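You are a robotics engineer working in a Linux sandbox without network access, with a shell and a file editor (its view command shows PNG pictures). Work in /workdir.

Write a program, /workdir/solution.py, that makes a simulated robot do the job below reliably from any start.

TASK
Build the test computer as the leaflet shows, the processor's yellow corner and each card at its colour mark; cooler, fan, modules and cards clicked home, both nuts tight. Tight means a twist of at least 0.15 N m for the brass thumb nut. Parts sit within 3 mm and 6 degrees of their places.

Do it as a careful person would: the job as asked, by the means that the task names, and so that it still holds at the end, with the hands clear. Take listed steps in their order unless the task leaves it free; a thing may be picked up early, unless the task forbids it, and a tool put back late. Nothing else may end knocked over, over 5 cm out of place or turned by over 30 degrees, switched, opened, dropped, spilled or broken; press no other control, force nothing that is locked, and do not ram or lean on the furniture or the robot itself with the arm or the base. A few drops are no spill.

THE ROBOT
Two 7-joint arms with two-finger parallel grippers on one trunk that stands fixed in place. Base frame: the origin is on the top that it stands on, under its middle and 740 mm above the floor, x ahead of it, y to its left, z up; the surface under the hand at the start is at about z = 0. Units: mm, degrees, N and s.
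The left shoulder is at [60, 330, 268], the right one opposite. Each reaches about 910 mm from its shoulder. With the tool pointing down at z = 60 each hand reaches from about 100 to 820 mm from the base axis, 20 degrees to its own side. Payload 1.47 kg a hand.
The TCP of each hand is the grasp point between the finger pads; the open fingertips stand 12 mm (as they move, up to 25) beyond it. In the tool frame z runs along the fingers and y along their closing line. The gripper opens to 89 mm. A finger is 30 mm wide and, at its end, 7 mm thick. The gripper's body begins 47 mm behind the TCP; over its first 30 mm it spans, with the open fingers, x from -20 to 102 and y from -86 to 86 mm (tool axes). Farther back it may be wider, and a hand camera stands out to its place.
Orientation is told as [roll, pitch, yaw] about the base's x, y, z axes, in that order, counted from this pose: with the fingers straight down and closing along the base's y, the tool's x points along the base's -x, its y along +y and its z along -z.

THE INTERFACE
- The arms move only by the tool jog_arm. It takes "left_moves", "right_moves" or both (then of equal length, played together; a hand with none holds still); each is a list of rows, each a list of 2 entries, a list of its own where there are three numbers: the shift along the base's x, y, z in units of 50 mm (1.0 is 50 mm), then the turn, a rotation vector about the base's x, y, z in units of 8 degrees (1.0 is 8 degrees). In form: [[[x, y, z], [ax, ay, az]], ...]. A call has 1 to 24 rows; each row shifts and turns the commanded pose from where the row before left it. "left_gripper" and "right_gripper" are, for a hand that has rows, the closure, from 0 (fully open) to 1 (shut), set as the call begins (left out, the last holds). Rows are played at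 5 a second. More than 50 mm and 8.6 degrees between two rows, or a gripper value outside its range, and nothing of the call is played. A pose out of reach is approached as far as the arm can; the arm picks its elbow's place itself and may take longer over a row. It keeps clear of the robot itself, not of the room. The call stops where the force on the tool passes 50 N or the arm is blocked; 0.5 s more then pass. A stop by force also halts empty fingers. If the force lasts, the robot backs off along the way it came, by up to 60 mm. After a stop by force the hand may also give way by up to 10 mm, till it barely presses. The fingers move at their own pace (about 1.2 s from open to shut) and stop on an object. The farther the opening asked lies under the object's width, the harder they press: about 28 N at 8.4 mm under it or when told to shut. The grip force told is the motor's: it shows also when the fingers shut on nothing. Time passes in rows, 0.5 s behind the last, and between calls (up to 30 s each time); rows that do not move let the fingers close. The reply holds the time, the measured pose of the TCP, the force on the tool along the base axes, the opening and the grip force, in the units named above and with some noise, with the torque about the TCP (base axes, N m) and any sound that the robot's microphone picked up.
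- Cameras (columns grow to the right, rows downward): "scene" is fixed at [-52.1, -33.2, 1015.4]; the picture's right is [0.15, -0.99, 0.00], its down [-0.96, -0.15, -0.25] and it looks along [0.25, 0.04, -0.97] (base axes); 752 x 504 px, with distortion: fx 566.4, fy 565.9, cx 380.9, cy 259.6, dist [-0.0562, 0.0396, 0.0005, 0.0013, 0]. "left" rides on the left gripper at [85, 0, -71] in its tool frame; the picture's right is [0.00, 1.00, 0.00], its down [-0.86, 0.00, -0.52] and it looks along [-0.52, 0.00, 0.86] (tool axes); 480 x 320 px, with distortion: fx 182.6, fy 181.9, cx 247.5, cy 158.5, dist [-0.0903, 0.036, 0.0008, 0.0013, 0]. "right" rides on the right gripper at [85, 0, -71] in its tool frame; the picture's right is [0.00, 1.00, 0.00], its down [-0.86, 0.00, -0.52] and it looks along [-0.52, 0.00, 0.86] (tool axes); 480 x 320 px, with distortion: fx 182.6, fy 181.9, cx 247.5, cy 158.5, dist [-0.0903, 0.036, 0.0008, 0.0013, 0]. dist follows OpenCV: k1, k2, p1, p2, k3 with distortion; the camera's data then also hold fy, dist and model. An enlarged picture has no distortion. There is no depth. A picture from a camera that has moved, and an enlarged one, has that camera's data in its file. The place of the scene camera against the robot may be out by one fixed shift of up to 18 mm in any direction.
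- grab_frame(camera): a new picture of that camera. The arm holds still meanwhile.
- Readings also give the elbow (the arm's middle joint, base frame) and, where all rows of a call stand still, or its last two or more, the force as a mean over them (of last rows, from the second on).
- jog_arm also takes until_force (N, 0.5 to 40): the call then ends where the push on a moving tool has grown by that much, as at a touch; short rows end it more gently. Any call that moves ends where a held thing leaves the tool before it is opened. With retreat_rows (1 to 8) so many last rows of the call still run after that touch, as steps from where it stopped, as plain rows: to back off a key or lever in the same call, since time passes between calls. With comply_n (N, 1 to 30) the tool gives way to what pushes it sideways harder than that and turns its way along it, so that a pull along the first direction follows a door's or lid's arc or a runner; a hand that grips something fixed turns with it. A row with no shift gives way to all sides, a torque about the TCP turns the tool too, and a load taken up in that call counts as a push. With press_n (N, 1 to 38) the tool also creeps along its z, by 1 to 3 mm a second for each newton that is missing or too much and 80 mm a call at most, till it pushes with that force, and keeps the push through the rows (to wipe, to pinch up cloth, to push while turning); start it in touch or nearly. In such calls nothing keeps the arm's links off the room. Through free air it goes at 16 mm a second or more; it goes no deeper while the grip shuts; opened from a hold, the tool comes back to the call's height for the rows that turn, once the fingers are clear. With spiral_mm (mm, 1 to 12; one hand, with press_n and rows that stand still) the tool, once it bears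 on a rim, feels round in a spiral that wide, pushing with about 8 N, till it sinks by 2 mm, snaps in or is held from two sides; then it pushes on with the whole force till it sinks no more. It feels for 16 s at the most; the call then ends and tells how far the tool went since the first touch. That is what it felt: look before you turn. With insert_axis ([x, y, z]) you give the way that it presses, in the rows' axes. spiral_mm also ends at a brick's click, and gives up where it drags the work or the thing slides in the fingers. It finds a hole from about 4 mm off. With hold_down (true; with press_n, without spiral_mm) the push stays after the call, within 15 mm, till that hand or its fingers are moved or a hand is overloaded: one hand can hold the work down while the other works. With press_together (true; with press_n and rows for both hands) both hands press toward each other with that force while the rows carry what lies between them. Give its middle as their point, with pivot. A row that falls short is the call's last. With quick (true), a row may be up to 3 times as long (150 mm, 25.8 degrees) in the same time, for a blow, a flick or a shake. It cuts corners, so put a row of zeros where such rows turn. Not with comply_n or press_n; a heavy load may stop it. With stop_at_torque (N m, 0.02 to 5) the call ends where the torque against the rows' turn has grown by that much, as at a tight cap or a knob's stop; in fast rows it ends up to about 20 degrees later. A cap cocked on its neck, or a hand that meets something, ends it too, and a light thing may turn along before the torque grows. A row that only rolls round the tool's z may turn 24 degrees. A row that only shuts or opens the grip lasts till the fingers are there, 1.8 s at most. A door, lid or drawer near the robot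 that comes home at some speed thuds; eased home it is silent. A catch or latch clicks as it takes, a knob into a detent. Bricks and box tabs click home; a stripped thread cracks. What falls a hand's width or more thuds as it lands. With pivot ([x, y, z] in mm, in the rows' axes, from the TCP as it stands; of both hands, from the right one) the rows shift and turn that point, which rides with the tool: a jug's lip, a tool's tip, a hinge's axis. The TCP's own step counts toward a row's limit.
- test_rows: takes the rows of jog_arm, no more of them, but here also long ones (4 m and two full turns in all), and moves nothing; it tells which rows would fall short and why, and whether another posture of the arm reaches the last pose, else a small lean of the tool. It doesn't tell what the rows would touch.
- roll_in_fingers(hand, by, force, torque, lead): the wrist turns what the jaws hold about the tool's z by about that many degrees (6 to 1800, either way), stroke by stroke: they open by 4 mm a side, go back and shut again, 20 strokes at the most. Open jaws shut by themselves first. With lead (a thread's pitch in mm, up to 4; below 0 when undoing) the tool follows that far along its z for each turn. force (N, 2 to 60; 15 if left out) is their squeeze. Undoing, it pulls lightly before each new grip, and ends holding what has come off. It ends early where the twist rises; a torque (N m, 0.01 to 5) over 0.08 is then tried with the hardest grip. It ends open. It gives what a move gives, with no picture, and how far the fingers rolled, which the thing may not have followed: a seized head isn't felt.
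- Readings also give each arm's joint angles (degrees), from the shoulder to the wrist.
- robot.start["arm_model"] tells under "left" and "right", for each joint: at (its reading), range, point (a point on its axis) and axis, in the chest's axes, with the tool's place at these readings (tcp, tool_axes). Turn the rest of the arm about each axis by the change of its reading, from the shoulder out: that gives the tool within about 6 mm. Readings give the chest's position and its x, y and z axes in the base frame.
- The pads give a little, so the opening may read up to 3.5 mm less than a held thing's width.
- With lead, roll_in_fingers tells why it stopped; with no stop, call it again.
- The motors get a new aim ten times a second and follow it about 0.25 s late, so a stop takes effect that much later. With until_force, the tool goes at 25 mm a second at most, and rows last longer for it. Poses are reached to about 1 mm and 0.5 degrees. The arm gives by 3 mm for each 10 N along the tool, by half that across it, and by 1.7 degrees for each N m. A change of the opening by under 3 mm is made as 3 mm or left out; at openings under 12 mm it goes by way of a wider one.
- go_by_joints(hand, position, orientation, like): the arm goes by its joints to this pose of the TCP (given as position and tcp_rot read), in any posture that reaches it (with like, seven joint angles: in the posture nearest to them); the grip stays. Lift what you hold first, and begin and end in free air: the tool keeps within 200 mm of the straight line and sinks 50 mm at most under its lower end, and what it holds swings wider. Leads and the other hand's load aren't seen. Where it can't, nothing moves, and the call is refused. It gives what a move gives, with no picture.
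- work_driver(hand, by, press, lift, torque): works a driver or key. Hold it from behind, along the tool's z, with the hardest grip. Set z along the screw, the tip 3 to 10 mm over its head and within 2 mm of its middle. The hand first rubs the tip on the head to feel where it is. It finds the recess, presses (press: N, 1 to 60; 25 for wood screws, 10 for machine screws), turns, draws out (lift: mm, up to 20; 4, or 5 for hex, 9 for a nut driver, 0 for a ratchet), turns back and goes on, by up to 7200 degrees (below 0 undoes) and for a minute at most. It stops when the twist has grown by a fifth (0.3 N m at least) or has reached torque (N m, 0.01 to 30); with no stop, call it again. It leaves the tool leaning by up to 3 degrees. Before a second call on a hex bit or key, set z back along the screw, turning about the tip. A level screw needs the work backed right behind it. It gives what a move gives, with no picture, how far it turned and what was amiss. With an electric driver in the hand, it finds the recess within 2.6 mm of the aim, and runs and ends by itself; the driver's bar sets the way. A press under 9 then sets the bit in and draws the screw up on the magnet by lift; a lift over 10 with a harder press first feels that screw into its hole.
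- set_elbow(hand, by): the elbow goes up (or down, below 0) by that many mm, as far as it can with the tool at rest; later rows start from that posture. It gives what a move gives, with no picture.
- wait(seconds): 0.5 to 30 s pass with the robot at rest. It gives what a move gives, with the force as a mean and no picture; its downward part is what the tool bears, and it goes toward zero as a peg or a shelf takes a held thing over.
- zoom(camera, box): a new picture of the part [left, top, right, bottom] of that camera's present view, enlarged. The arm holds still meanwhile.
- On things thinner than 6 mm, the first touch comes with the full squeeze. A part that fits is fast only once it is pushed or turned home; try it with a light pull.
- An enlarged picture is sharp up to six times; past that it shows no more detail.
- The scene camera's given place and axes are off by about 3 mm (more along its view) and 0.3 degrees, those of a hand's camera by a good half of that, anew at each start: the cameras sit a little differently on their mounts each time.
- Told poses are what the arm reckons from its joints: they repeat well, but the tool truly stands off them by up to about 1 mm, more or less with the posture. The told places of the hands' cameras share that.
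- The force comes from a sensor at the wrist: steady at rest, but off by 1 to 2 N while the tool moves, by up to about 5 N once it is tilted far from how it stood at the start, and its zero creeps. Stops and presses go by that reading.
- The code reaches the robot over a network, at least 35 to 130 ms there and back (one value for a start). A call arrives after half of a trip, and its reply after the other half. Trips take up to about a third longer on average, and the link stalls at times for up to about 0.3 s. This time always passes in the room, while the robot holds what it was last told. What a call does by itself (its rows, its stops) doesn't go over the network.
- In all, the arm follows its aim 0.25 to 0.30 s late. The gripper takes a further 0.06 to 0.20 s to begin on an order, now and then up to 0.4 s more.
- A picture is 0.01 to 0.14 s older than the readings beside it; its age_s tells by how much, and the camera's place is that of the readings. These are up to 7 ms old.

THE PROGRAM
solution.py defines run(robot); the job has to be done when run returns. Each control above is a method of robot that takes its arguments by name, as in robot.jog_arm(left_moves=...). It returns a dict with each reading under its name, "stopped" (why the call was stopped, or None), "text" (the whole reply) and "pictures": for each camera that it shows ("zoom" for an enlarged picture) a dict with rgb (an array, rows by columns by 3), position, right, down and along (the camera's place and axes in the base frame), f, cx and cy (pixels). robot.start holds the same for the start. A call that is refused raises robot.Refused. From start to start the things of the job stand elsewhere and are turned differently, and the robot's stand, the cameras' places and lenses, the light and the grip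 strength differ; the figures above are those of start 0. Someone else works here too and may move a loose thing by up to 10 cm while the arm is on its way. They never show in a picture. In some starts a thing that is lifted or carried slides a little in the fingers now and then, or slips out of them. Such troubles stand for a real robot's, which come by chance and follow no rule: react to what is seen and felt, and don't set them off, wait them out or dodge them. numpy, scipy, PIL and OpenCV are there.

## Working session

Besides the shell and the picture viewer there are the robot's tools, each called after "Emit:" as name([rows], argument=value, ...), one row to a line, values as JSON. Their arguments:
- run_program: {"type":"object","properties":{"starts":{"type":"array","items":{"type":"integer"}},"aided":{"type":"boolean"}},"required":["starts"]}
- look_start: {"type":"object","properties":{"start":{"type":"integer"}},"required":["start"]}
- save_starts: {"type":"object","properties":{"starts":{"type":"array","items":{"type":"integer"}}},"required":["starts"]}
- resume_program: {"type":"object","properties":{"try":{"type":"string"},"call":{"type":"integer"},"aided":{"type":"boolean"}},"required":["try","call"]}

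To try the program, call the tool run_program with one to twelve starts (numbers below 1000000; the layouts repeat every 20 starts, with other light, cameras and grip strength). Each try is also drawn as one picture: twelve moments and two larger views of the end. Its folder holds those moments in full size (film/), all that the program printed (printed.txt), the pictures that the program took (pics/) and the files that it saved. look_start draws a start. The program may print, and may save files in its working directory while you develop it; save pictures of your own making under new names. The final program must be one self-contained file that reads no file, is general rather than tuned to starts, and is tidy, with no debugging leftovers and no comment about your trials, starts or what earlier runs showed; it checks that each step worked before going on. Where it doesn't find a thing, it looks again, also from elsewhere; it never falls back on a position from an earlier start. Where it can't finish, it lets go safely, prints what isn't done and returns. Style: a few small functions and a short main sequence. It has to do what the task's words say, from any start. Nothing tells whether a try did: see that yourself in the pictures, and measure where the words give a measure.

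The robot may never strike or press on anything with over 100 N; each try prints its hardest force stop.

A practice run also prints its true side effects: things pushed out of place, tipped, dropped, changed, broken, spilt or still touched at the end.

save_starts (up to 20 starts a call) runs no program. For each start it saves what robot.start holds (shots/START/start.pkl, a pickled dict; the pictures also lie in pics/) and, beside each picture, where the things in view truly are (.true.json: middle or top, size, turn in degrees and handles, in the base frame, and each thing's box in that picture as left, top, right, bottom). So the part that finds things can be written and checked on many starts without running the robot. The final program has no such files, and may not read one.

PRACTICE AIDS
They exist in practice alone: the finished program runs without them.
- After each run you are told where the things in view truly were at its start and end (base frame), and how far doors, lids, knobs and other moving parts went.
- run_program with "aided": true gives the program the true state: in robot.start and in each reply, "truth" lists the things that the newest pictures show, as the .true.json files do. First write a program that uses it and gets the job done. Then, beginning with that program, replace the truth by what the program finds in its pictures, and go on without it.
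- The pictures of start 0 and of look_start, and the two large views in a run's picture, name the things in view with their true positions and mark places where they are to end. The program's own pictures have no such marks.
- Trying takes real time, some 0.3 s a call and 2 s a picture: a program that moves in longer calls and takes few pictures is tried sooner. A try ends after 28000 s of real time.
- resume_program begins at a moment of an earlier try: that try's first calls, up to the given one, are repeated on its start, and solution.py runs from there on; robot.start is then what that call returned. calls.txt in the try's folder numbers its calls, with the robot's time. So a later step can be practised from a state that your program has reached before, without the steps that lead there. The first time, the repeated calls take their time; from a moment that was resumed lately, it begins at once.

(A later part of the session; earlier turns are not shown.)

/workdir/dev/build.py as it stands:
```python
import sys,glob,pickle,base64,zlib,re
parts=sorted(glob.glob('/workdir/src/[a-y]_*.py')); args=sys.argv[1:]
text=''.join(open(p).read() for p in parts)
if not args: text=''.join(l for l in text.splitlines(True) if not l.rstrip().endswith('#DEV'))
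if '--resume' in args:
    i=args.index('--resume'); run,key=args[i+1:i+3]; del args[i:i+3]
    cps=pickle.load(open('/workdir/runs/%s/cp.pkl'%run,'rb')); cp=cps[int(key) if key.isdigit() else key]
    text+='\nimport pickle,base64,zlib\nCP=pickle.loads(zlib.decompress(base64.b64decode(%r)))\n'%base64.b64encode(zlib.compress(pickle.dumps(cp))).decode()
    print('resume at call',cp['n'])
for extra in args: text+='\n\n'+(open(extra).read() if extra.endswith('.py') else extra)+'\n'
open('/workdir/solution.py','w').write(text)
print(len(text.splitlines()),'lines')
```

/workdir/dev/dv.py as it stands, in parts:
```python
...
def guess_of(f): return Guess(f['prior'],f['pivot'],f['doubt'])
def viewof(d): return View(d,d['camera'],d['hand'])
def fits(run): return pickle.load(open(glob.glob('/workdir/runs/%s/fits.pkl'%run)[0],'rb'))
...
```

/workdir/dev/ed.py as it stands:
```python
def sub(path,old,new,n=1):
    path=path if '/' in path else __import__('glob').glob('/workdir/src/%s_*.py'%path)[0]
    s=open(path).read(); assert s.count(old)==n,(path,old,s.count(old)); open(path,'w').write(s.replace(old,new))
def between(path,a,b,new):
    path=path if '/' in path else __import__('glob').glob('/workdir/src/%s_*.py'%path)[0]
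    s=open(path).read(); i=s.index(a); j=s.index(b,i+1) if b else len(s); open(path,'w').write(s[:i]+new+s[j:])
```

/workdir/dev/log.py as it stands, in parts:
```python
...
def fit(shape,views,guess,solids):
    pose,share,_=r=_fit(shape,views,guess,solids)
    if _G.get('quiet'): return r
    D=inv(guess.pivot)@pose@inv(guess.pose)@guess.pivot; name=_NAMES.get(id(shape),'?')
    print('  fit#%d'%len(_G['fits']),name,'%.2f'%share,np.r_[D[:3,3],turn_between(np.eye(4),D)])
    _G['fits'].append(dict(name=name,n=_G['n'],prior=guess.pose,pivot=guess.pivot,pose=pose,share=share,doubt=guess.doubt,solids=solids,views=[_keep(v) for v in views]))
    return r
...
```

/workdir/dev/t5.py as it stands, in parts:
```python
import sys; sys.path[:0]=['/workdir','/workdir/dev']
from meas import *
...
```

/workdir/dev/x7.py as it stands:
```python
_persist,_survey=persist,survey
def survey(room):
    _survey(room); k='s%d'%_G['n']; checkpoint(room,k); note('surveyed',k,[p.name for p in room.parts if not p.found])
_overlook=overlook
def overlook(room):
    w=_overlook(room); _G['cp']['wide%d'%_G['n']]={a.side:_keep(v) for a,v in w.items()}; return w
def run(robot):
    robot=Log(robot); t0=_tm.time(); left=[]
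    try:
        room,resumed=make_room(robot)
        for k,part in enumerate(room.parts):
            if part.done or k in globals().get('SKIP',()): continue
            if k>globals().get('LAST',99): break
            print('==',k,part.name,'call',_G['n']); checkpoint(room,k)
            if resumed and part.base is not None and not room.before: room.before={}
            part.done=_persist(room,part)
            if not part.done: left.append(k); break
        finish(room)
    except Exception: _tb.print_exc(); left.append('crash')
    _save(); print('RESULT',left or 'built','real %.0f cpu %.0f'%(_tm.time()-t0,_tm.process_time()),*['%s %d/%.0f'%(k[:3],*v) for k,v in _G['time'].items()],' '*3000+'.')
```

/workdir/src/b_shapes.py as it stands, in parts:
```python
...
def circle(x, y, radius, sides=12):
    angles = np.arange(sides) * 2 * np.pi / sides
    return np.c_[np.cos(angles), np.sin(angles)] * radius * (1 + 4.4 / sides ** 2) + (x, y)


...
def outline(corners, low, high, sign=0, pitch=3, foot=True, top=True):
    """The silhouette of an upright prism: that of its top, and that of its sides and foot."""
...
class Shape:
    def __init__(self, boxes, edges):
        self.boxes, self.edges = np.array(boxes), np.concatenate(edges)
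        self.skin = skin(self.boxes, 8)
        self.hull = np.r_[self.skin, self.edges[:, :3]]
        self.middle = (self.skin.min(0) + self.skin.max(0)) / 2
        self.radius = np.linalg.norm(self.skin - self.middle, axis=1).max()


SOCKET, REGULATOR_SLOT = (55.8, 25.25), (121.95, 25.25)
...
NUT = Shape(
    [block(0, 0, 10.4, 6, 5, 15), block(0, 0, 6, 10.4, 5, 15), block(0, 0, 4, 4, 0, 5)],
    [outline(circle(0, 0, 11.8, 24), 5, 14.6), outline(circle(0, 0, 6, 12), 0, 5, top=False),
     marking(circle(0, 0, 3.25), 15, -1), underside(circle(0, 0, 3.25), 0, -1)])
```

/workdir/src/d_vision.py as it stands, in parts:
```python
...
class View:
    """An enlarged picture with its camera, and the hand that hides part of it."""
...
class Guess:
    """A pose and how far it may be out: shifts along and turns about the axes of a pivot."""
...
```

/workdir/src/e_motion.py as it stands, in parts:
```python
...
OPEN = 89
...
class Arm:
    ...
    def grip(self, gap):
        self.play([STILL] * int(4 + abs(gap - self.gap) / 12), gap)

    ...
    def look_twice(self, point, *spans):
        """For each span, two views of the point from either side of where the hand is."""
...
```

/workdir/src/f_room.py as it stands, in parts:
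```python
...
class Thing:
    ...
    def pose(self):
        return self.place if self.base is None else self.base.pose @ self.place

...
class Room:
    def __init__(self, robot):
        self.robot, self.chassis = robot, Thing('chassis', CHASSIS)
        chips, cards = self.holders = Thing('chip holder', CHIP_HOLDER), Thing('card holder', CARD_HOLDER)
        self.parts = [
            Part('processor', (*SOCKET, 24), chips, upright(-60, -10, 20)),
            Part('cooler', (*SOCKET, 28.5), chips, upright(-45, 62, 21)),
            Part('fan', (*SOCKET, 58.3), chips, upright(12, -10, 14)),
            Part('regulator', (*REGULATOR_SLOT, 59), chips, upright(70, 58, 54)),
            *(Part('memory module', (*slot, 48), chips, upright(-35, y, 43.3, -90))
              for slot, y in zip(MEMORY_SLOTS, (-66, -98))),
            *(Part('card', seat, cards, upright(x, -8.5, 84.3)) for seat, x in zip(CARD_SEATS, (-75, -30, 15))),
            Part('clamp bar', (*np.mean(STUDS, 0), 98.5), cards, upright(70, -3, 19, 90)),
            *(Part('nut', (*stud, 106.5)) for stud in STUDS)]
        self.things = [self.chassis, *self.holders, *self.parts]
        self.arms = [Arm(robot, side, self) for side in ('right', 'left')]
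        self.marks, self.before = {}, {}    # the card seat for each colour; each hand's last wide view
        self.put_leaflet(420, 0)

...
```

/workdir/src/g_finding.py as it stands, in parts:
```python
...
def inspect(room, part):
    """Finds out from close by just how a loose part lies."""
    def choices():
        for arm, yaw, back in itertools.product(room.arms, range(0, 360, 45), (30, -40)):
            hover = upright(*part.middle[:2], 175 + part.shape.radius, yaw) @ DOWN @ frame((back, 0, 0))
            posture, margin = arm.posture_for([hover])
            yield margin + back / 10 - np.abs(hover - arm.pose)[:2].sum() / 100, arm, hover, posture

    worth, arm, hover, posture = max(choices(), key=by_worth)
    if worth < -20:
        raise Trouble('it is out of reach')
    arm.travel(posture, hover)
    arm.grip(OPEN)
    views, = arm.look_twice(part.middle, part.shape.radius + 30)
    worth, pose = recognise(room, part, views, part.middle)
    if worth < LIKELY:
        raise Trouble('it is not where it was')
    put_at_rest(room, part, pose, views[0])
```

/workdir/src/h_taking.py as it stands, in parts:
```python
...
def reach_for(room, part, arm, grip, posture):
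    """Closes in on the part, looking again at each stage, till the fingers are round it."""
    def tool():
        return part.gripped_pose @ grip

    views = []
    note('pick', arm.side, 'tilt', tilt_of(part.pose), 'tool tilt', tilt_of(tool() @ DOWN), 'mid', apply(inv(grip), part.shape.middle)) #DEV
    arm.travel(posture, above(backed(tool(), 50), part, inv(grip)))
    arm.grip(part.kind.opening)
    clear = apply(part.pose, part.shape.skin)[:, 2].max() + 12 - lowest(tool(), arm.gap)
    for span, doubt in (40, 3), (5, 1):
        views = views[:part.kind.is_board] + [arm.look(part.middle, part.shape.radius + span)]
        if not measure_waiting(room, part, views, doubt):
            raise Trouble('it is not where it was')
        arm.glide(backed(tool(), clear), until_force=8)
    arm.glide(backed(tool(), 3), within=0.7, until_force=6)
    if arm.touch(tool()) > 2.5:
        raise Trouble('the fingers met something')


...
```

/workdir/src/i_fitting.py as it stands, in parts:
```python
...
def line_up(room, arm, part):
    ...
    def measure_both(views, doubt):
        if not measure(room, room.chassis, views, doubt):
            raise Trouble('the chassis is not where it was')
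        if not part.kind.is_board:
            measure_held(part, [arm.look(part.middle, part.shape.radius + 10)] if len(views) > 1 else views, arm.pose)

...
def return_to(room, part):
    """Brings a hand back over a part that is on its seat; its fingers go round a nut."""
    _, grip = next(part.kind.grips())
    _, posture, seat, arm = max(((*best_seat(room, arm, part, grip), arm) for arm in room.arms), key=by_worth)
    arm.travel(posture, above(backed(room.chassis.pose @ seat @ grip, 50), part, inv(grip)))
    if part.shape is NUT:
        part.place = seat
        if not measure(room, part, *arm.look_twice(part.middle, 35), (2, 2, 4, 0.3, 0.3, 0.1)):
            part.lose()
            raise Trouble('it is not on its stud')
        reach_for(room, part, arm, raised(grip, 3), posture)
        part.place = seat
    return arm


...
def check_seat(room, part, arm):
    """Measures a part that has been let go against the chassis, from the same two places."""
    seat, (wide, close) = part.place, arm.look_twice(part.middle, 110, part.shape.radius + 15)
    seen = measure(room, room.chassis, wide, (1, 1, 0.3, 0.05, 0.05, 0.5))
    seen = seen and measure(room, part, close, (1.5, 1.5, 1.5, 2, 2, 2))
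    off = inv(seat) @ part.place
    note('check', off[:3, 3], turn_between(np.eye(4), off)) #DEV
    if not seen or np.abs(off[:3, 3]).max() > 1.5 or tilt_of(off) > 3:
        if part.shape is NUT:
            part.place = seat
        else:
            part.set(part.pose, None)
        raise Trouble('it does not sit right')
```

View /workdir/v/a.png

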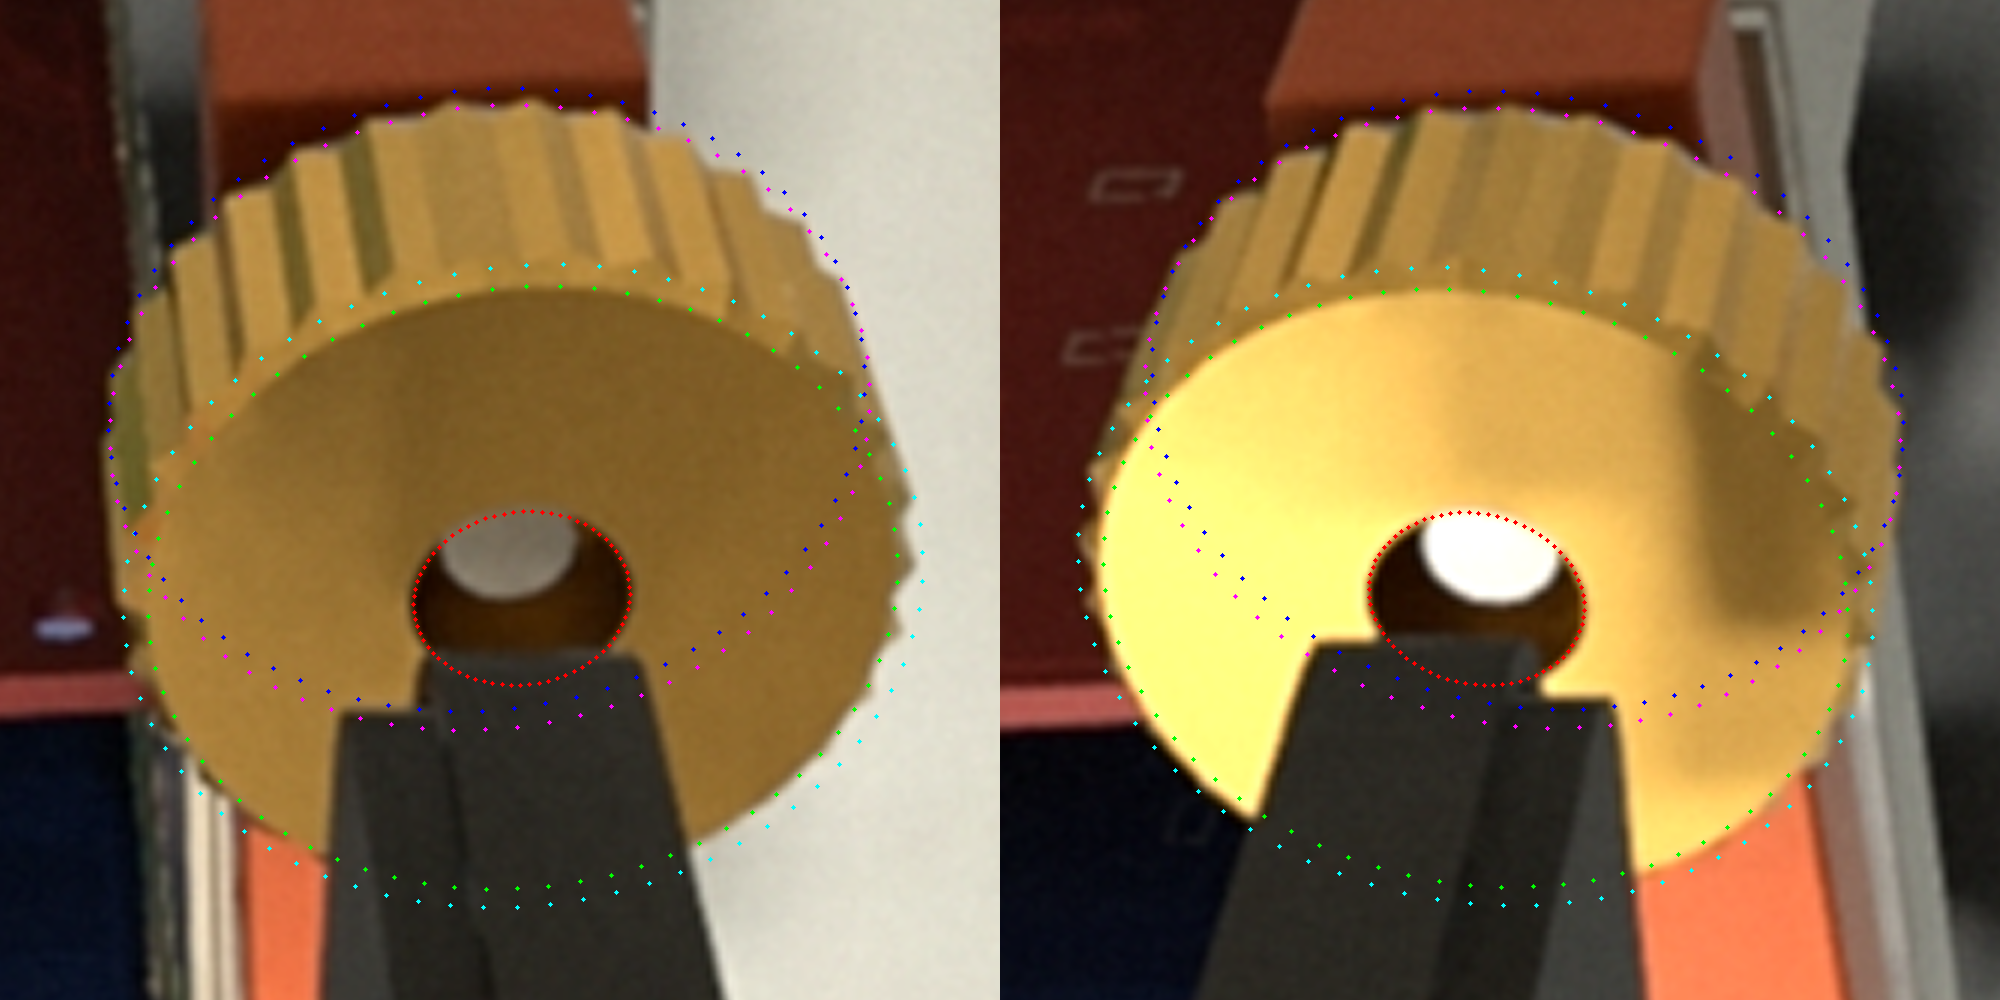

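```bash
cd /workdir; cat > /tmp/e1.py <<'EOF'
import sys; sys.path.insert(0,'/workdir/dev')
from ed import *
sub('b',"outline(circle(0, 0, 11.8, 24), 5, 14.6), outline(circle(0, 0, 6, 12), 0, 5, top=False)","outline(circle(0, 0, 11.7, 24), 5.6, 14.6), outline(circle(0, 0, 6, 12), 0, 5.6, top=False)")
sub('b',"""axis=1).max()
""","""axis=1).max()
        self.span = max(self.radius, 33)    # a closer picture shows more than the shape knows of
""")
sub('f',"98.5), cards","98.2), cards"); sub('f',"106.5","106")
sub('h',"part.shape.radius + span","part.shape.span + span")
sub('i',"part.shape.radius + 10","part.shape.span + 10")
sub('i',"""    seat, (wide, close) = part.place, arm.look_twice(part.middle, 110, part.shape.radius + 15)
""","""    arm.grip(OPEN)
    seat, (wide, close) = part.place, arm.look_twice(part.middle, 110, part.shape.span + 15)
""")
sub('i',".max() > 1.5 or",".max() > 2 or")
sub('i',"look_twice(part.middle, 35)","look_twice(part.middle, 45)")
EOF
python3 /tmp/e1.py; cd dev; cat > q7.py <<'EOF'
from dv import *
def coarse(v,px):
    d=np.linalg.norm(v.eye-P); s=min(px*d/v.f,1)
    w=View(dict(rgb=cv2.resize(v.rgb,None,fx=s,fy=s,interpolation=cv2.INTER_AREA),f=v.f*s,cx=(v.centre[0]+.5)*s-.5,cy=(v.centre[1]+.5)*s-.5),v.camera,v.hand); return w
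for run in '041*','036*':
  for k,f in enumerate(fits(run)):
    if f['name']=='NUT' and 'doubt' in f and f['views'][0]['camera'][2,3]<400 and (k<45 or 261<k<278):
        P=f['pose'][:3,3]; V=[coarse(viewof(d),4.2) for d in f['views']]
        m=fit(NUT,V,guess_of(f),f['solids']); m2=fit(NUT,V,Guess(m.pose,f['pivot'],f['doubt']),f['solids'])
        print(k,len(V),'%.2f -> %.2f %.2f'%(f['share'],m.share,m2.share),f['prior'][:3,3],f['pose'][:3,3]-f['prior'][:3,3],m.pose[:3,3]-f['prior'][:3,3],m2.pose[:3,3]-f['prior'][:3,3])
EOF
OMP_NUM_THREADS=1 python3 q7.py
```

```text
10 1 0.55 -> 0.78 0.78 [ 304.18 -348.99    9.97] [ 0.06 -0.84 -0.04] [ 0.17 -0.78 -0.04] [ 0.16 -0.79 -0.08]
11 1 0.39 -> 0.86 0.86 [ 304.24 -349.83    9.93] [-0.01 -0.22 -0.  ] [-0.08 -0.23 -0.07] [-0.13 -0.23 -0.14]
21 1 0.56 -> 0.78 0.79 [ 304.55 -349.3    10.  ] [-0.38 -0.35 -0.04] [-0.23 -0.36 -0.04] [-0.24 -0.35 -0.09]
22 1 0.42 -> 0.85 0.84 [ 304.17 -349.65    9.95] [ 0.23 -0.21 -0.02] [ 0.16 -0.21 -0.08] [ 0.12 -0.21 -0.15]
24 1 0.58 -> 0.75 0.79 [459.63 -45.84 142.99] [-2.06  0.03 -1.13] [-0.92 -0.01 -0.1 ] [-1.14  0.02 -0.29]
25 1 0.75 -> 0.83 0.84 [459.63 -45.84 142.99] [-3.12  0.11 -2.  ] [-1.31  0.02 -0.43] [-1.51  0.04 -0.59]
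26 1 0.73 -> 0.83 0.84 [459.63 -45.84 142.99] [-3.17  0.11 -2.05] [-1.36  0.02 -0.47] [-1.59  0.05 -0.66]
29 1 0.77 -> 0.74 0.72 [456.94 -22.79 128.65] [ 0.01  0.05 -0.18] [ 0.34 -0.    0.15] [0.53 0.01 0.32]
31 2 0.46 -> 0.67 0.69 [456.28 -23.04 106.46] [-0.73 -0.15 -1.53] [-0.49  0.03 -1.74] [-0.75  0.1  -2.12]
39 2 0.50 -> 0.66 0.68 [458.61 -21.26 106.45] [-2.65 -2.14 -0.69] [-2.37 -2.03 -0.55] [-2.58 -2.06 -0.8 ]
40 1 0.64 -> 0.82 0.82 [455.96 -23.4  105.75] [ 0.42  0.2  -0.06] [ 0.38  0.21 -0.04] [ 0.36  0.21 -0.08]
41 1 0.42 -> 0.74 0.74 [456.38 -23.19 105.69] [0.04 0.   0.  ] [-0.22  0.03 -0.03] [-0.25  0.03 -0.07]
43 2 0.39 -> 0.54 0.59 [458.08 -22.74 106.4 ] [-1.97 -0.53 -0.71] [-1.79 -0.5  -0.76] [-2.07 -0.46 -1.16]
262 1 0.64 -> 0.81 0.81 [ 303.77 -349.38    9.2 ] [-0.11 -0.17 -0.04] [ 0.02 -0.12 -0.04] [ 0.01 -0.12 -0.08]
263 1 0.43 -> 0.89 0.89 [ 303.67 -349.54    9.16] [ 0.03 -0.15 -0.03] [-0.04 -0.09 -0.02] [-0.05 -0.1  -0.04]
265 1 0.59 -> 0.85 0.79 [458.16 -45.45 142.47] [-1.92  0.1  -0.13] [-0.87  0.1   0.85] [-0.99  0.14  0.78]
266 1 0.75 -> 0.75 0.73 [458.34 -21.82 127.82] [-0.24  0.13 -0.4 ] [0.26 0.11 0.05] [0.29 0.14 0.13]
276 1 0.71 -> 0.73 0.83 [459.34 -45.64 142.79] [-0.4  -0.05 -0.02] [ 0.44 -0.09  0.71] [ 0.76 -0.14  1.01]
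277 1 0.80 -> 0.78 0.75 [458.67 -22.58 127.87] [-0.06  0.04 -0.18] [0.33 0.   0.21] [ 0.49 -0.    0.38]
```

```bash
cd /workdir; python3 dev/build.py dev/log.py dev/x7.py
```

```text
1718 lines
```

Emit:
run_program(starts=[40,41,43,44], aided=true)

```text
start 40: the program ran to its end; ended at 437 s after 333 calls; force stops 0; side effects: none; picture: runs/042_start40/film.png
truly, at the start (base frame, mm): test computer chassis middle [233.0, 53.0, 59.0], turned 180.0 degrees; processor middle [225.0, -195.0, 22.0], turned -90.0 degrees; clamp bar middle [264.0, 233.0, 23.0], turned -8.0 degrees; processor cooler middle [152.0, -102.0, 23.0], turned 177.0 degrees; cooler fan middle [266.0, -109.0, 6.0], turned 81.0 degrees; regulator module middle [293.0, -320.0, 33.0], turned -90.0 degrees; memory module middle [170.0, -220.0, 28.0], turned -90.0 degrees; memory module middle [138.0, -220.0, 28.0], turned -90.0 degrees; video card middle [283.0, 368.0, 52.0], turned -98.0 degrees; sound card middle [277.0, 324.0, 52.0], turned -98.0 degrees; modem card middle [271.0, 279.0, 52.0], turned -98.0 degrees; brass thumb nut middle [262.0, -365.0, 10.0], turned 131.0 degrees; brass thumb nut middle [203.0, -327.0, 18.0], turned 90.0 degrees; computer leaflet middle [520.0, 29.0, 133.0], turned -90.0 degrees; chip holder middle [235.0, -255.0, 14.0], turned -90.0 degrees; card holder middle [276.0, 302.0, 14.0], turned -98.0 degrees
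truly, at the end (base frame, mm): test computer chassis middle [233.0, 53.0, 59.0], turned 180.0 degrees; processor middle [175.0, 28.0, 28.0], turned -180.0 degrees; clamp bar middle [264.0, 233.0, 23.0], turned -8.0 degrees; processor cooler middle [152.0, -102.0, 23.0], turned 177.0 degrees; cooler fan middle [266.0, -109.0, 6.0], turned 81.0 degrees; regulator module middle [293.0, -320.0, 33.0], turned -90.0 degrees; memory module middle [170.0, -220.0, 28.0], turned -90.0 degrees; memory module middle [138.0, -220.0, 28.0], turned -90.0 degrees; video card middle [283.0, 368.0, 52.0], turned -98.0 degrees; sound card middle [277.0, 324.0, 52.0], turned -98.0 degrees; modem card middle [271.0, 279.0, 52.0], turned -98.0 degrees; brass thumb nut middle [262.0, -365.0, 10.0], turned 131.0 degrees; brass thumb nut middle [203.0, -327.0, 18.0], turned 90.0 degrees
                                                                                                                                                                                                                                                                                                                                                                                                                                                                                                                                                                                                                                                                                                                                                                                                                                                                                                                                                                                                                                                                                                                                                                                                                                                                                                                                                                                                                                                                                                                                                                                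                                                                                                                                                                                                                                                                                                                                                                                                                                                                                                                                                                                                                                                                                                                                                                                                                                                                                                                                                                                                                  .

start 41: the program ran to its end; ended at 468 s after 318 calls; force stops 0; side effects: none; picture: runs/042_start41/film.png
truly, at the start (base frame, mm): test computer chassis middle [226.0, 115.0, 59.0], turned 2.0 degrees; processor middle [275.0, -145.0, 22.0], turned -90.0 degrees; clamp bar middle [241.0, 287.0, 23.0], turned -11.0 degrees; processor cooler middle [347.0, -160.0, 35.0], turned -90.0 degrees; cooler fan middle [266.0, -64.0, 6.0], turned -158.0 degrees; regulator module middle [343.0, -270.0, 33.0], turned -90.0 degrees; memory module middle [220.0, -170.0, 28.0], turned -90.0 degrees; memory module middle [188.0, -170.0, 28.0], turned -90.0 degrees; video card middle [267.0, 422.0, 52.0], turned -101.0 degrees; sound card middle [259.0, 377.0, 52.0], turned -101.0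 degrees; modem card middle [250.0, 333.0, 52.0], turned -101.0 degrees; brass thumb nut middle [302.0, -312.0, 10.0], turned 16.0 degrees; brass thumb nut middle [253.0, -277.0, 18.0], turned 90.0 degrees; chip holder middle [285.0, -205.0, 14.0], turned -90.0 degrees; computer leaflet middle [566.0, 62.0, 133.0], turned -87.0 degrees; card holder middle [257.0, 355.0, 14.0], turned -101.0 degrees
truly, at the end (base frame, mm): test computer chassis middle [226.0, 115.0, 59.0], turned 2.0 degrees; processor middle [281.0, 143.0, 26.0], turned 2.0 degrees; clamp bar middle [241.0, 287.0, 23.0], turned -11.0 degrees; processor cooler middle [281.0, 143.0, 42.0], turned 3.0 degrees; cooler fan middle [334.0, 341.0, 28.0], turned 17.0 degrees; regulator module middle [343.0, -270.0, 33.0], turned -90.0 degrees; memory module middle [220.0, -170.0, 28.0], turned -90.0 degrees; memory module middle [188.0, -170.0, 28.0], turned -90.0 degrees; video card middle [267.0, 421.0, 52.0], turned -101.0 degrees; sound card middle [259.0, 377.0, 52.0], turned -101.0 degrees; modem card middle [250.0, 333.0, 52.0], turned -101.0 degrees; brass thumb nut middle [302.0, -312.0, 10.0], turned 16.0 degrees; brass thumb nut middle [253.0, -277.0, 18.0], turned 90.0 degrees
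                                                                                                                                                                                                                                                                                                                                                                                                                                                                                                                                                                                                                                                                                                                                                                                                                                                                                                                                                                                                                                                                                                                                                                                                                                                                                                                                                                                                                                                                                                                                                                                                                                                                                                                                                                                                                                                                                                                                                                                                                                                                                                                                                                                                                                                                                                                                                                                                                                                                                                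                                                                                                  .

start 43: the program ran to its end; ended at 1394 s after 723 calls; force stops 0; side effects: none; picture: runs/042_start43/film.png
truly, at the start (base frame, mm): test computer chassis middle [267.0, 17.0, 59.0], turned 156.0 degrees; processor middle [333.0, -198.0, 22.0], turned -87.0 degrees; clamp bar middle [325.0, 250.0, 23.0], turned -22.0 degrees; processor cooler middle [406.0, -210.0, 35.0], turned -87.0 degrees; cooler fan middle [336.0, -270.0, 20.0], turned -87.0 degrees; regulator module middle [407.0, -320.0, 33.0], turned -87.0 degrees; memory module middle [279.0, -226.0, 28.0], turned -87.0 degrees; memory module middle [247.0, -227.0, 28.0], turned -87.0 degrees; video card middle [375.0, 377.0, 52.0], turned -112.0 degrees; sound card middle [359.0, 335.0, 52.0], turned -112.0 degrees; modem card middle [342.0, 293.0, 52.0], turned -112.0 degrees; brass thumb nut middle [363.0, -362.0, 10.0], turned -175.0 degrees; brass thumb nut middle [296.0, -333.0, 18.0], turned -97.0 degrees; computer leaflet middle [610.0, 14.0, 133.0], turned -88.0 degrees; chip holder middle [346.0, -258.0, 14.0], turned -87.0 degrees; card holder middle [353.0, 314.0, 14.0], turned -112.0 degrees
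truly, at the end (base frame, mm): test computer chassis middle [265.0, 15.0, 59.0], turned 156.0 degrees; processor middle [204.0, 15.0, 26.0], turned 156.0 degrees; clamp bar middle [272.0, -87.0, 102.0], turned 157.0 degrees; processor cooler middle [204.0, 15.0, 42.0], turned 156.0 degrees; cooler fan middle [204.0, 15.0, 65.0], turned 156.0 degrees; regulator module middle [147.0, 39.0, 40.0], turned 156.0 degrees; memory module middle [226.0, 100.0, 32.0], turned 156.0 degrees; memory module middle [236.0, 122.0, 33.0], turned 156.0 degrees; video card middle [336.0, -45.0, 60.0], turned 156.0 degrees; sound card middle [299.0, -29.0, 59.0], turned 156.0 degrees; modem card middle [261.0, -13.0, 59.0], turned 156.0 degrees; brass thumb nut middle [339.0, -116.0, 113.0], turned -103.0 degrees; brass thumb nut middle [207.0, -58.0, 113.0], turned -134.0 degrees
                                                                                                                                                                                                                                                                                                                                                                                                                                                                                                                                                                                                                                                                                                                                                                                                                                                                                                                                                                                                                                                                                                                                                                                                                                                                                                                                                                                                                                                                                                                                                                                 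                                                                                                                                                                                                                                                                                                                                                                                                                                                                                                                                                                                                                                                                                                                                                                                                                                                                                                                                                                                                                 .

start 44: the program ran to its end; ended at 1205 s after 756 calls; force stops 0; side effects: none; picture: runs/042_start44/film.png
truly, at the start (base frame, mm): test computer chassis middle [232.0, 54.0, 59.0], turned -171.0 degrees; processor middle [319.0, -198.0, 22.0], turned -90.0 degrees; clamp bar middle [367.0, 224.0, 23.0], turned 2.0 degrees; processor cooler middle [400.0, -144.0, 28.0], turned -78.0 degrees; cooler fan middle [320.0, -270.0, 20.0], turned -90.0 degrees; regulator module middle [388.0, -323.0, 33.0], turned -90.0 degrees; memory module middle [264.0, -223.0, 28.0], turned -90.0 degrees; memory module middle [232.0, -223.0, 28.0], turned -90.0 degrees; video card middle [363.0, 361.0, 52.0], turned -88.0 degrees; sound card middle [365.0, 316.0, 52.0], turned -88.0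 degrees; modem card middle [366.0, 271.0, 52.0], turned -88.0 degrees; brass thumb nut middle [298.0, -330.0, 18.0], turned 90.0 degrees; computer leaflet middle [627.0, 48.0, 133.0], turned -88.0 degrees; chip holder middle [330.0, -258.0, 14.0], turned -90.0 degrees; card holder middle [368.0, 294.0, 14.0], turned -88.0 degrees
truly, at the end (base frame, mm): test computer chassis middle [232.0, 54.0, 59.0], turned -171.0 degrees; processor middle [180.0, 20.0, 26.0], turned -171.0 degrees; clamp bar middle [293.0, -27.0, 102.0], turned -171.0 degrees; processor cooler middle [181.0, 20.0, 42.0], turned -171.0 degrees; cooler fan middle [181.0, 20.0, 65.0], turned -171.0 degrees; regulator module middle [119.0, 10.0, 40.0], turned -171.0 degrees; memory module middle [153.0, 104.0, 32.0], turned -171.0 degrees; memory module middle [149.0, 127.0, 32.0], turned -171.0 degrees; video card middle [324.0, 42.0, 59.0], turned -171.0 degrees; sound card middle [284.0, 35.0, 59.0], turned -171.0 degrees; modem card middle [244.0, 28.0, 59.0], turned -171.0 degrees; brass thumb nut middle [206.0, -325.0, 11.0], turned -93.0 degrees; brass thumb nut middle [438.0, 120.0, 8.0], turned -105.0 degrees
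                                                                                                                                                                                                                                                                                                                                                                                                                                                                                                                                                                                                                                                                                                                                                                                                                                                                                                                                                                                                                                                                                                                                                                                                                                                                                                                                                                                                                                                                                                                                                                                                                                                                                                                                                                                                                                                                                                                                                                                                                                                                                                                                                                                                                                                                                                                                                                                                                                                                                                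                                                                                                  .
```

```bash
cd /workdir; python3 dev/sum.py 042 bad 1200 | sed -E 's/( \[g2[23]\.[0-9]\] T-?[0-9]+)+/ T../g; s/stopped in row [0-9]+ \((left|right) hand\): //g; s/it sank and bears again, or is held from two sides/sank/g; s/the (left|right) tool went since the first touch//g;s/the torque grew by the amount asked/TQ/g'
```

```text
##### 042_start40 0 processor#0: Fs100 Fs80 ??25 ??20 ??91 ??17 Cs84 Cs85 ??32 ??30 ??46 ??27 ??34 ??31 ??40 ??27 Cr95 Cr74 ??32 ??36 ??30 ??34 ??41 ??25 ??59 ??37 Cr68 Cr68 Cs78 Cs83 Pr94 Cr16(#31 0,4,0,0,-0,0) Cr12(#32 1,0,-0,-0,-0,-0) Fn6(#33 -0,1,0,-0,0,-0) Fn10(#34 -7,-0,0,0,-0,0) Rr84 My90 My93 Cd62 Cd71 Cd78 Br67 {rec#42 FAN 0.77 x1 [265 -112 12] tilt 0} {rec#43 COOLER 0.13 x1 [137 -97 15] tilt 60} {rec#44 COOLER 0.12 x1 [299 -334 15] tilt 92} {rec#45 COOLER 0.11 x1 [161 -324 17] tilt 0} {rec#46 COOLER 0.17 x1 [151 -106 17] tilt 7} {rec#47 COOLER 0.06 x1 [177 -323 12] tilt 39} {rec#48 NUT 0.88 x1 [198 -327 12] tilt 1} {rec#49 NUT 0.89 x1 [261 -365 16] tilt 46} surveyed s35 [] pick left tilt 0.0 tool tilt 0.0 mid [-0 0 18.7] Pr97 Pr69 [g44.8] seat 28.4 0.0 Cs84 Pr80 Cs90 Pr79 touch 4.7 Cs84 Pr81 check [2.2 -0.4 2.0] [0.2 -2.4 0.7] 
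   !! processor: it does not sit right
      Cs76 Cs76 Cr76 Cr76 Cr65 Cr66 Cr56(#64 -6,-2,0,-0,-0,-1) Fn90 Rr85 My92 My92 Cd89 Cd71 Cd78 Br67 Nt91 Nt88 {rec#75 PROCESSOR 0.57 x1 [167 21 16] tilt 4} surveyed s96 [] {rec#76 PROCESSOR 0.75 x2 [174 29 27] tilt 5} pick left tilt 0.0 tool tilt 0.0 mid [-0 0 18.7] Pr58 Pr59 [g51.4] 
   !! processor: the fingers missed it
 
RESULT [0] real 354 cpu 173 zoo 190/67 go_ 77/55 jog 52/28 wai 14/9
##### 042_start41 2 fan#111: {rec#64 FAN 0.55 x2 [265 -62 6] tilt 1} pick left tilt 0.0 tool tilt 0.0 mid [-0 0 18.3] Fn92 Fn80 [g50.0] seat 35.0 0.0 Cs89 Fn45(#68 1,-0,3,0,1,-0) Fn69(#69 -1,-0,5,0,-1,-0) Fn71(#70 -1,-0,5,0,-1,-0) Cs99 Fn80 touch 6.7 press False [-0.6 0.2 -3.7] 
   !! fan: it did not go in
      <#163 heard: thud | stopped (left hand): the held thing left the tool> 
   !! fan: the left arm was stopped on its way
      Cs80 Cs80 Cr64 Cr64 Cr80 Cr81 Rr95 My87 My83 Cd95 Cd70 Cd74 Br66 Nt85 Nt83 {rec#88 FAN 0.47 x1 [336 339 22] tilt 21} surveyed s183 [] {rec#89 FAN 0.45 x2 [336 341 27] tilt 22} 
   !! fan: no hand can take it to its place
      Cs81 Cs82 Cr62 Cr62 Cr77 Cr78 Rr92 My87 My82 Cd94 Cd69 Cd70 Br66 Nt85 Nt86 {rec#105 FAN 0.46 x1 [336 339 23] tilt 21} surveyed s213 [] {rec#106 FAN 0.49 x2 [336 341 26] tilt 22} 
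   !! fan: no hand can take it to its place
      Cs81 Cs81 Cr61 Cr61 Cr81 Cr81 Rr93 My85 My84 Cd93 Cd66 Cd72 Br65 Nt79 Nt87 {rec#122 FAN 0.45 x1 [335 339 21] tilt 21} surveyed s243 [] {rec#123 FAN 0.48 x2 [336 340 26] tilt 22} 
   !! fan: no hand can take it to its place
      Cs80 Cs80 Cr60 Cr60 Cr80 Cr81 Rr93 My86 My88 Cd92 Cd68 Cd72 Br66 Nt86 Nt87 {rec#139 FAN 0.47 x
RESULT [2] real 368 cpu 167 zoo 150/51 go_ 57/38 jog 97/71 wai 14/19
##### 042_start43 10 nut#413: {rec#119 NUT 0.76 x2 [362 -361 11] tilt 46} pick right tilt 45.9 tool tilt 15.9 mid [-4.1 0 24.6] Nt89 Nt73 [g22.8] lay [440 -116.3 31.2] tool tilt 30.0 part tilt 0.0 margin 24.6 {rec#122 NUT 0.84 x2 [440 -99 7] tilt 2} pick right tilt 0.0 tool tilt 0.0 mid [-0 0 18.6] Nt92 Nt92 [g23.4] seat 35.0 0.0 Cs91 Nt76 Sd95 Cs86 Nt80 <#484 : [-0.7, -1.2, -0.7] | sank> touch 5.5 sank to [-0.7 1.7 -4.8] pull [3.7 2.2 -7.5] T.. [g23.4] <#568 TQ> T-6 [g22.8] <#572 TQ> T-17 Cs83 Nt85 check [-0.3 -0.0 -0.1] [-0.5 0.2 0.0]
11 nut#583: {rec#132 NUT 0.80 x2 [297 -331 18] tilt 1} pick right tilt 0.0 tool tilt 0.0 mid [-0 0 18.6] Nt97 Nt85 [g23.4] seat 35.0 -90.0 Cs86 Nt82 Sd75 Cs91 Nt79 <#623 : [-1.1, -1.8, -1.9]> touch 5.7 sank to [0.2 -1.9 -3.7] pull [2.5 3.8 -7.1] T.. [g23.4] <#703 TQ> T-18 [g23.1] <#708 TQ> T-6 Cs92 Nt83 check [-0.2 0.4 0.1] [0.2 0.2 -0.0]
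RESULT built real 728 cpu 67 zoo 148/50 go_ 94/79 jog 479/517 wai 2/1
##### 042_start44 1 cooler#66: {rec#56 COOLER 0.09 x2 [403 -147 28] tilt 94} 
   !! cooler: it is not where it was
      Cs69 Cs69 Cr67 Cr67 Cr94 Cr95 Fn67 Rr86 My89 My88 Cd85 Cd76 Cd81 Br72 Nt88 Nt48(#72 -0,-0,-0,-0,-0,-0) {rec#73 COOLER 0.39 x1 [401 -141 22] tilt 15} surveyed s93 [] {rec#74 COOLER 0.34 x2 [401 -144 28] tilt 15} pick right tilt 15.1 tool tilt 22.3 mid [1.5 -0 13.9] Cr72 Cr36(#76 -0,-0,-0,-0,-0,-0) 
   !! cooler: it is not where it was
      Cs72 Cs72 Cr69 Cr78 Cr94 Cr94 Fn67 Rr86 My88 My90 Cd82 Cd81 Cd81 Br73 Nt88 Nt55 {rec#93 COOLER 0.42 x1 [401 -142 24] tilt 15} surveyed s134 [] {rec#94 COOLER 0.34 x2 [400 -145 27] tilt 15} pick right tilt 15.0 tool tilt 22.1 mid [1.5 0 13.9] Cr71 Cr40(#96 -0,-0,-0,-0,0,-1) [g52.1] seat 35.0 180.0 Cs79 Cr32(#98 -0,0,1,-0,2,0) Cr82(#99 -3,-0,8,-0,1,-0) Cs100 Cr81 touch 1.7 press True [0.3 -0.2 -0.3]
10 nut#500: {rec#163 NUT 0.84 x2 [299 -329 17] tilt 2} pick right tilt 0.0 tool tilt 0.0 mid [-0 -0 18.6] Nt90 Nt88 [g22.9] <#525 the held thing left the tool> 
   !! nut: the right hand met something
      Cs72 Cs72 Cr95(#168 5,0,-0,-0,-0,0) Cr97 Cr80 Cr87 Nt52 {rec#173 NUT 0.02 x1 [307 -344 14] tilt 89} {rec#174 NUT 0.73 x1 [312 -375 18] tilt 21} surveyed s541 [] {rec#175 NUT 0.62 x2 [307 -374 1] tilt 3} pick right tilt 0.0 tool tilt 0.0 mid [-0 0 18.6] Nt44(#176 -1,-1,-0,-0,0,0) Nt40(#177 -0,-1,-0,0,0,0) 
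   !! nut: it is not where it was
      Cs74 Cs74 Cr98 Cr98 Cr84 Cr84 Nt54 {rec#185 NUT 0.72 x1 [312 -375 17] tilt 22} surveyed s573 [] {rec#186 NUT 0.53 x2 [306 -374 1] tilt 6} pick right tilt 0.0 tool tilt 0.0 mid [-0 -0 18.6] Nt50 Nt33(#188 0,-2,0,0,-0,0) 
   !! nut: it is not where it was
      Cs73 Cs73 Cr98 Cr98 Cr86 Cr80 Nt51 {rec#196 NUT 0.71 x1 [312 -374 17] tilt 22} surveyed s605 [] {rec#197 NUT 0.60 x2 [307 -373 2] tilt 4} pick right tilt 0.0 tool tilt 0.0 mid [-0 -0 18.6] Nt47(#198 -1,-1,-0,-0,0,0) Nt42(#199 -0,-2,-0,0,-0,0) [g23.6] seat 35.0 0.0 Cs90 Nt41(#201 0,-0,0,-0,-0,0) Nt42(#202 0,-0,0,-0,-1,0) Nt40(#203 0,-0,0,-0,-2,0) Sd70 Cs
RESULT [10] real 698 cpu 157 zoo 240/78 go_ 139/114 jog 359/321 wai 18/8
```

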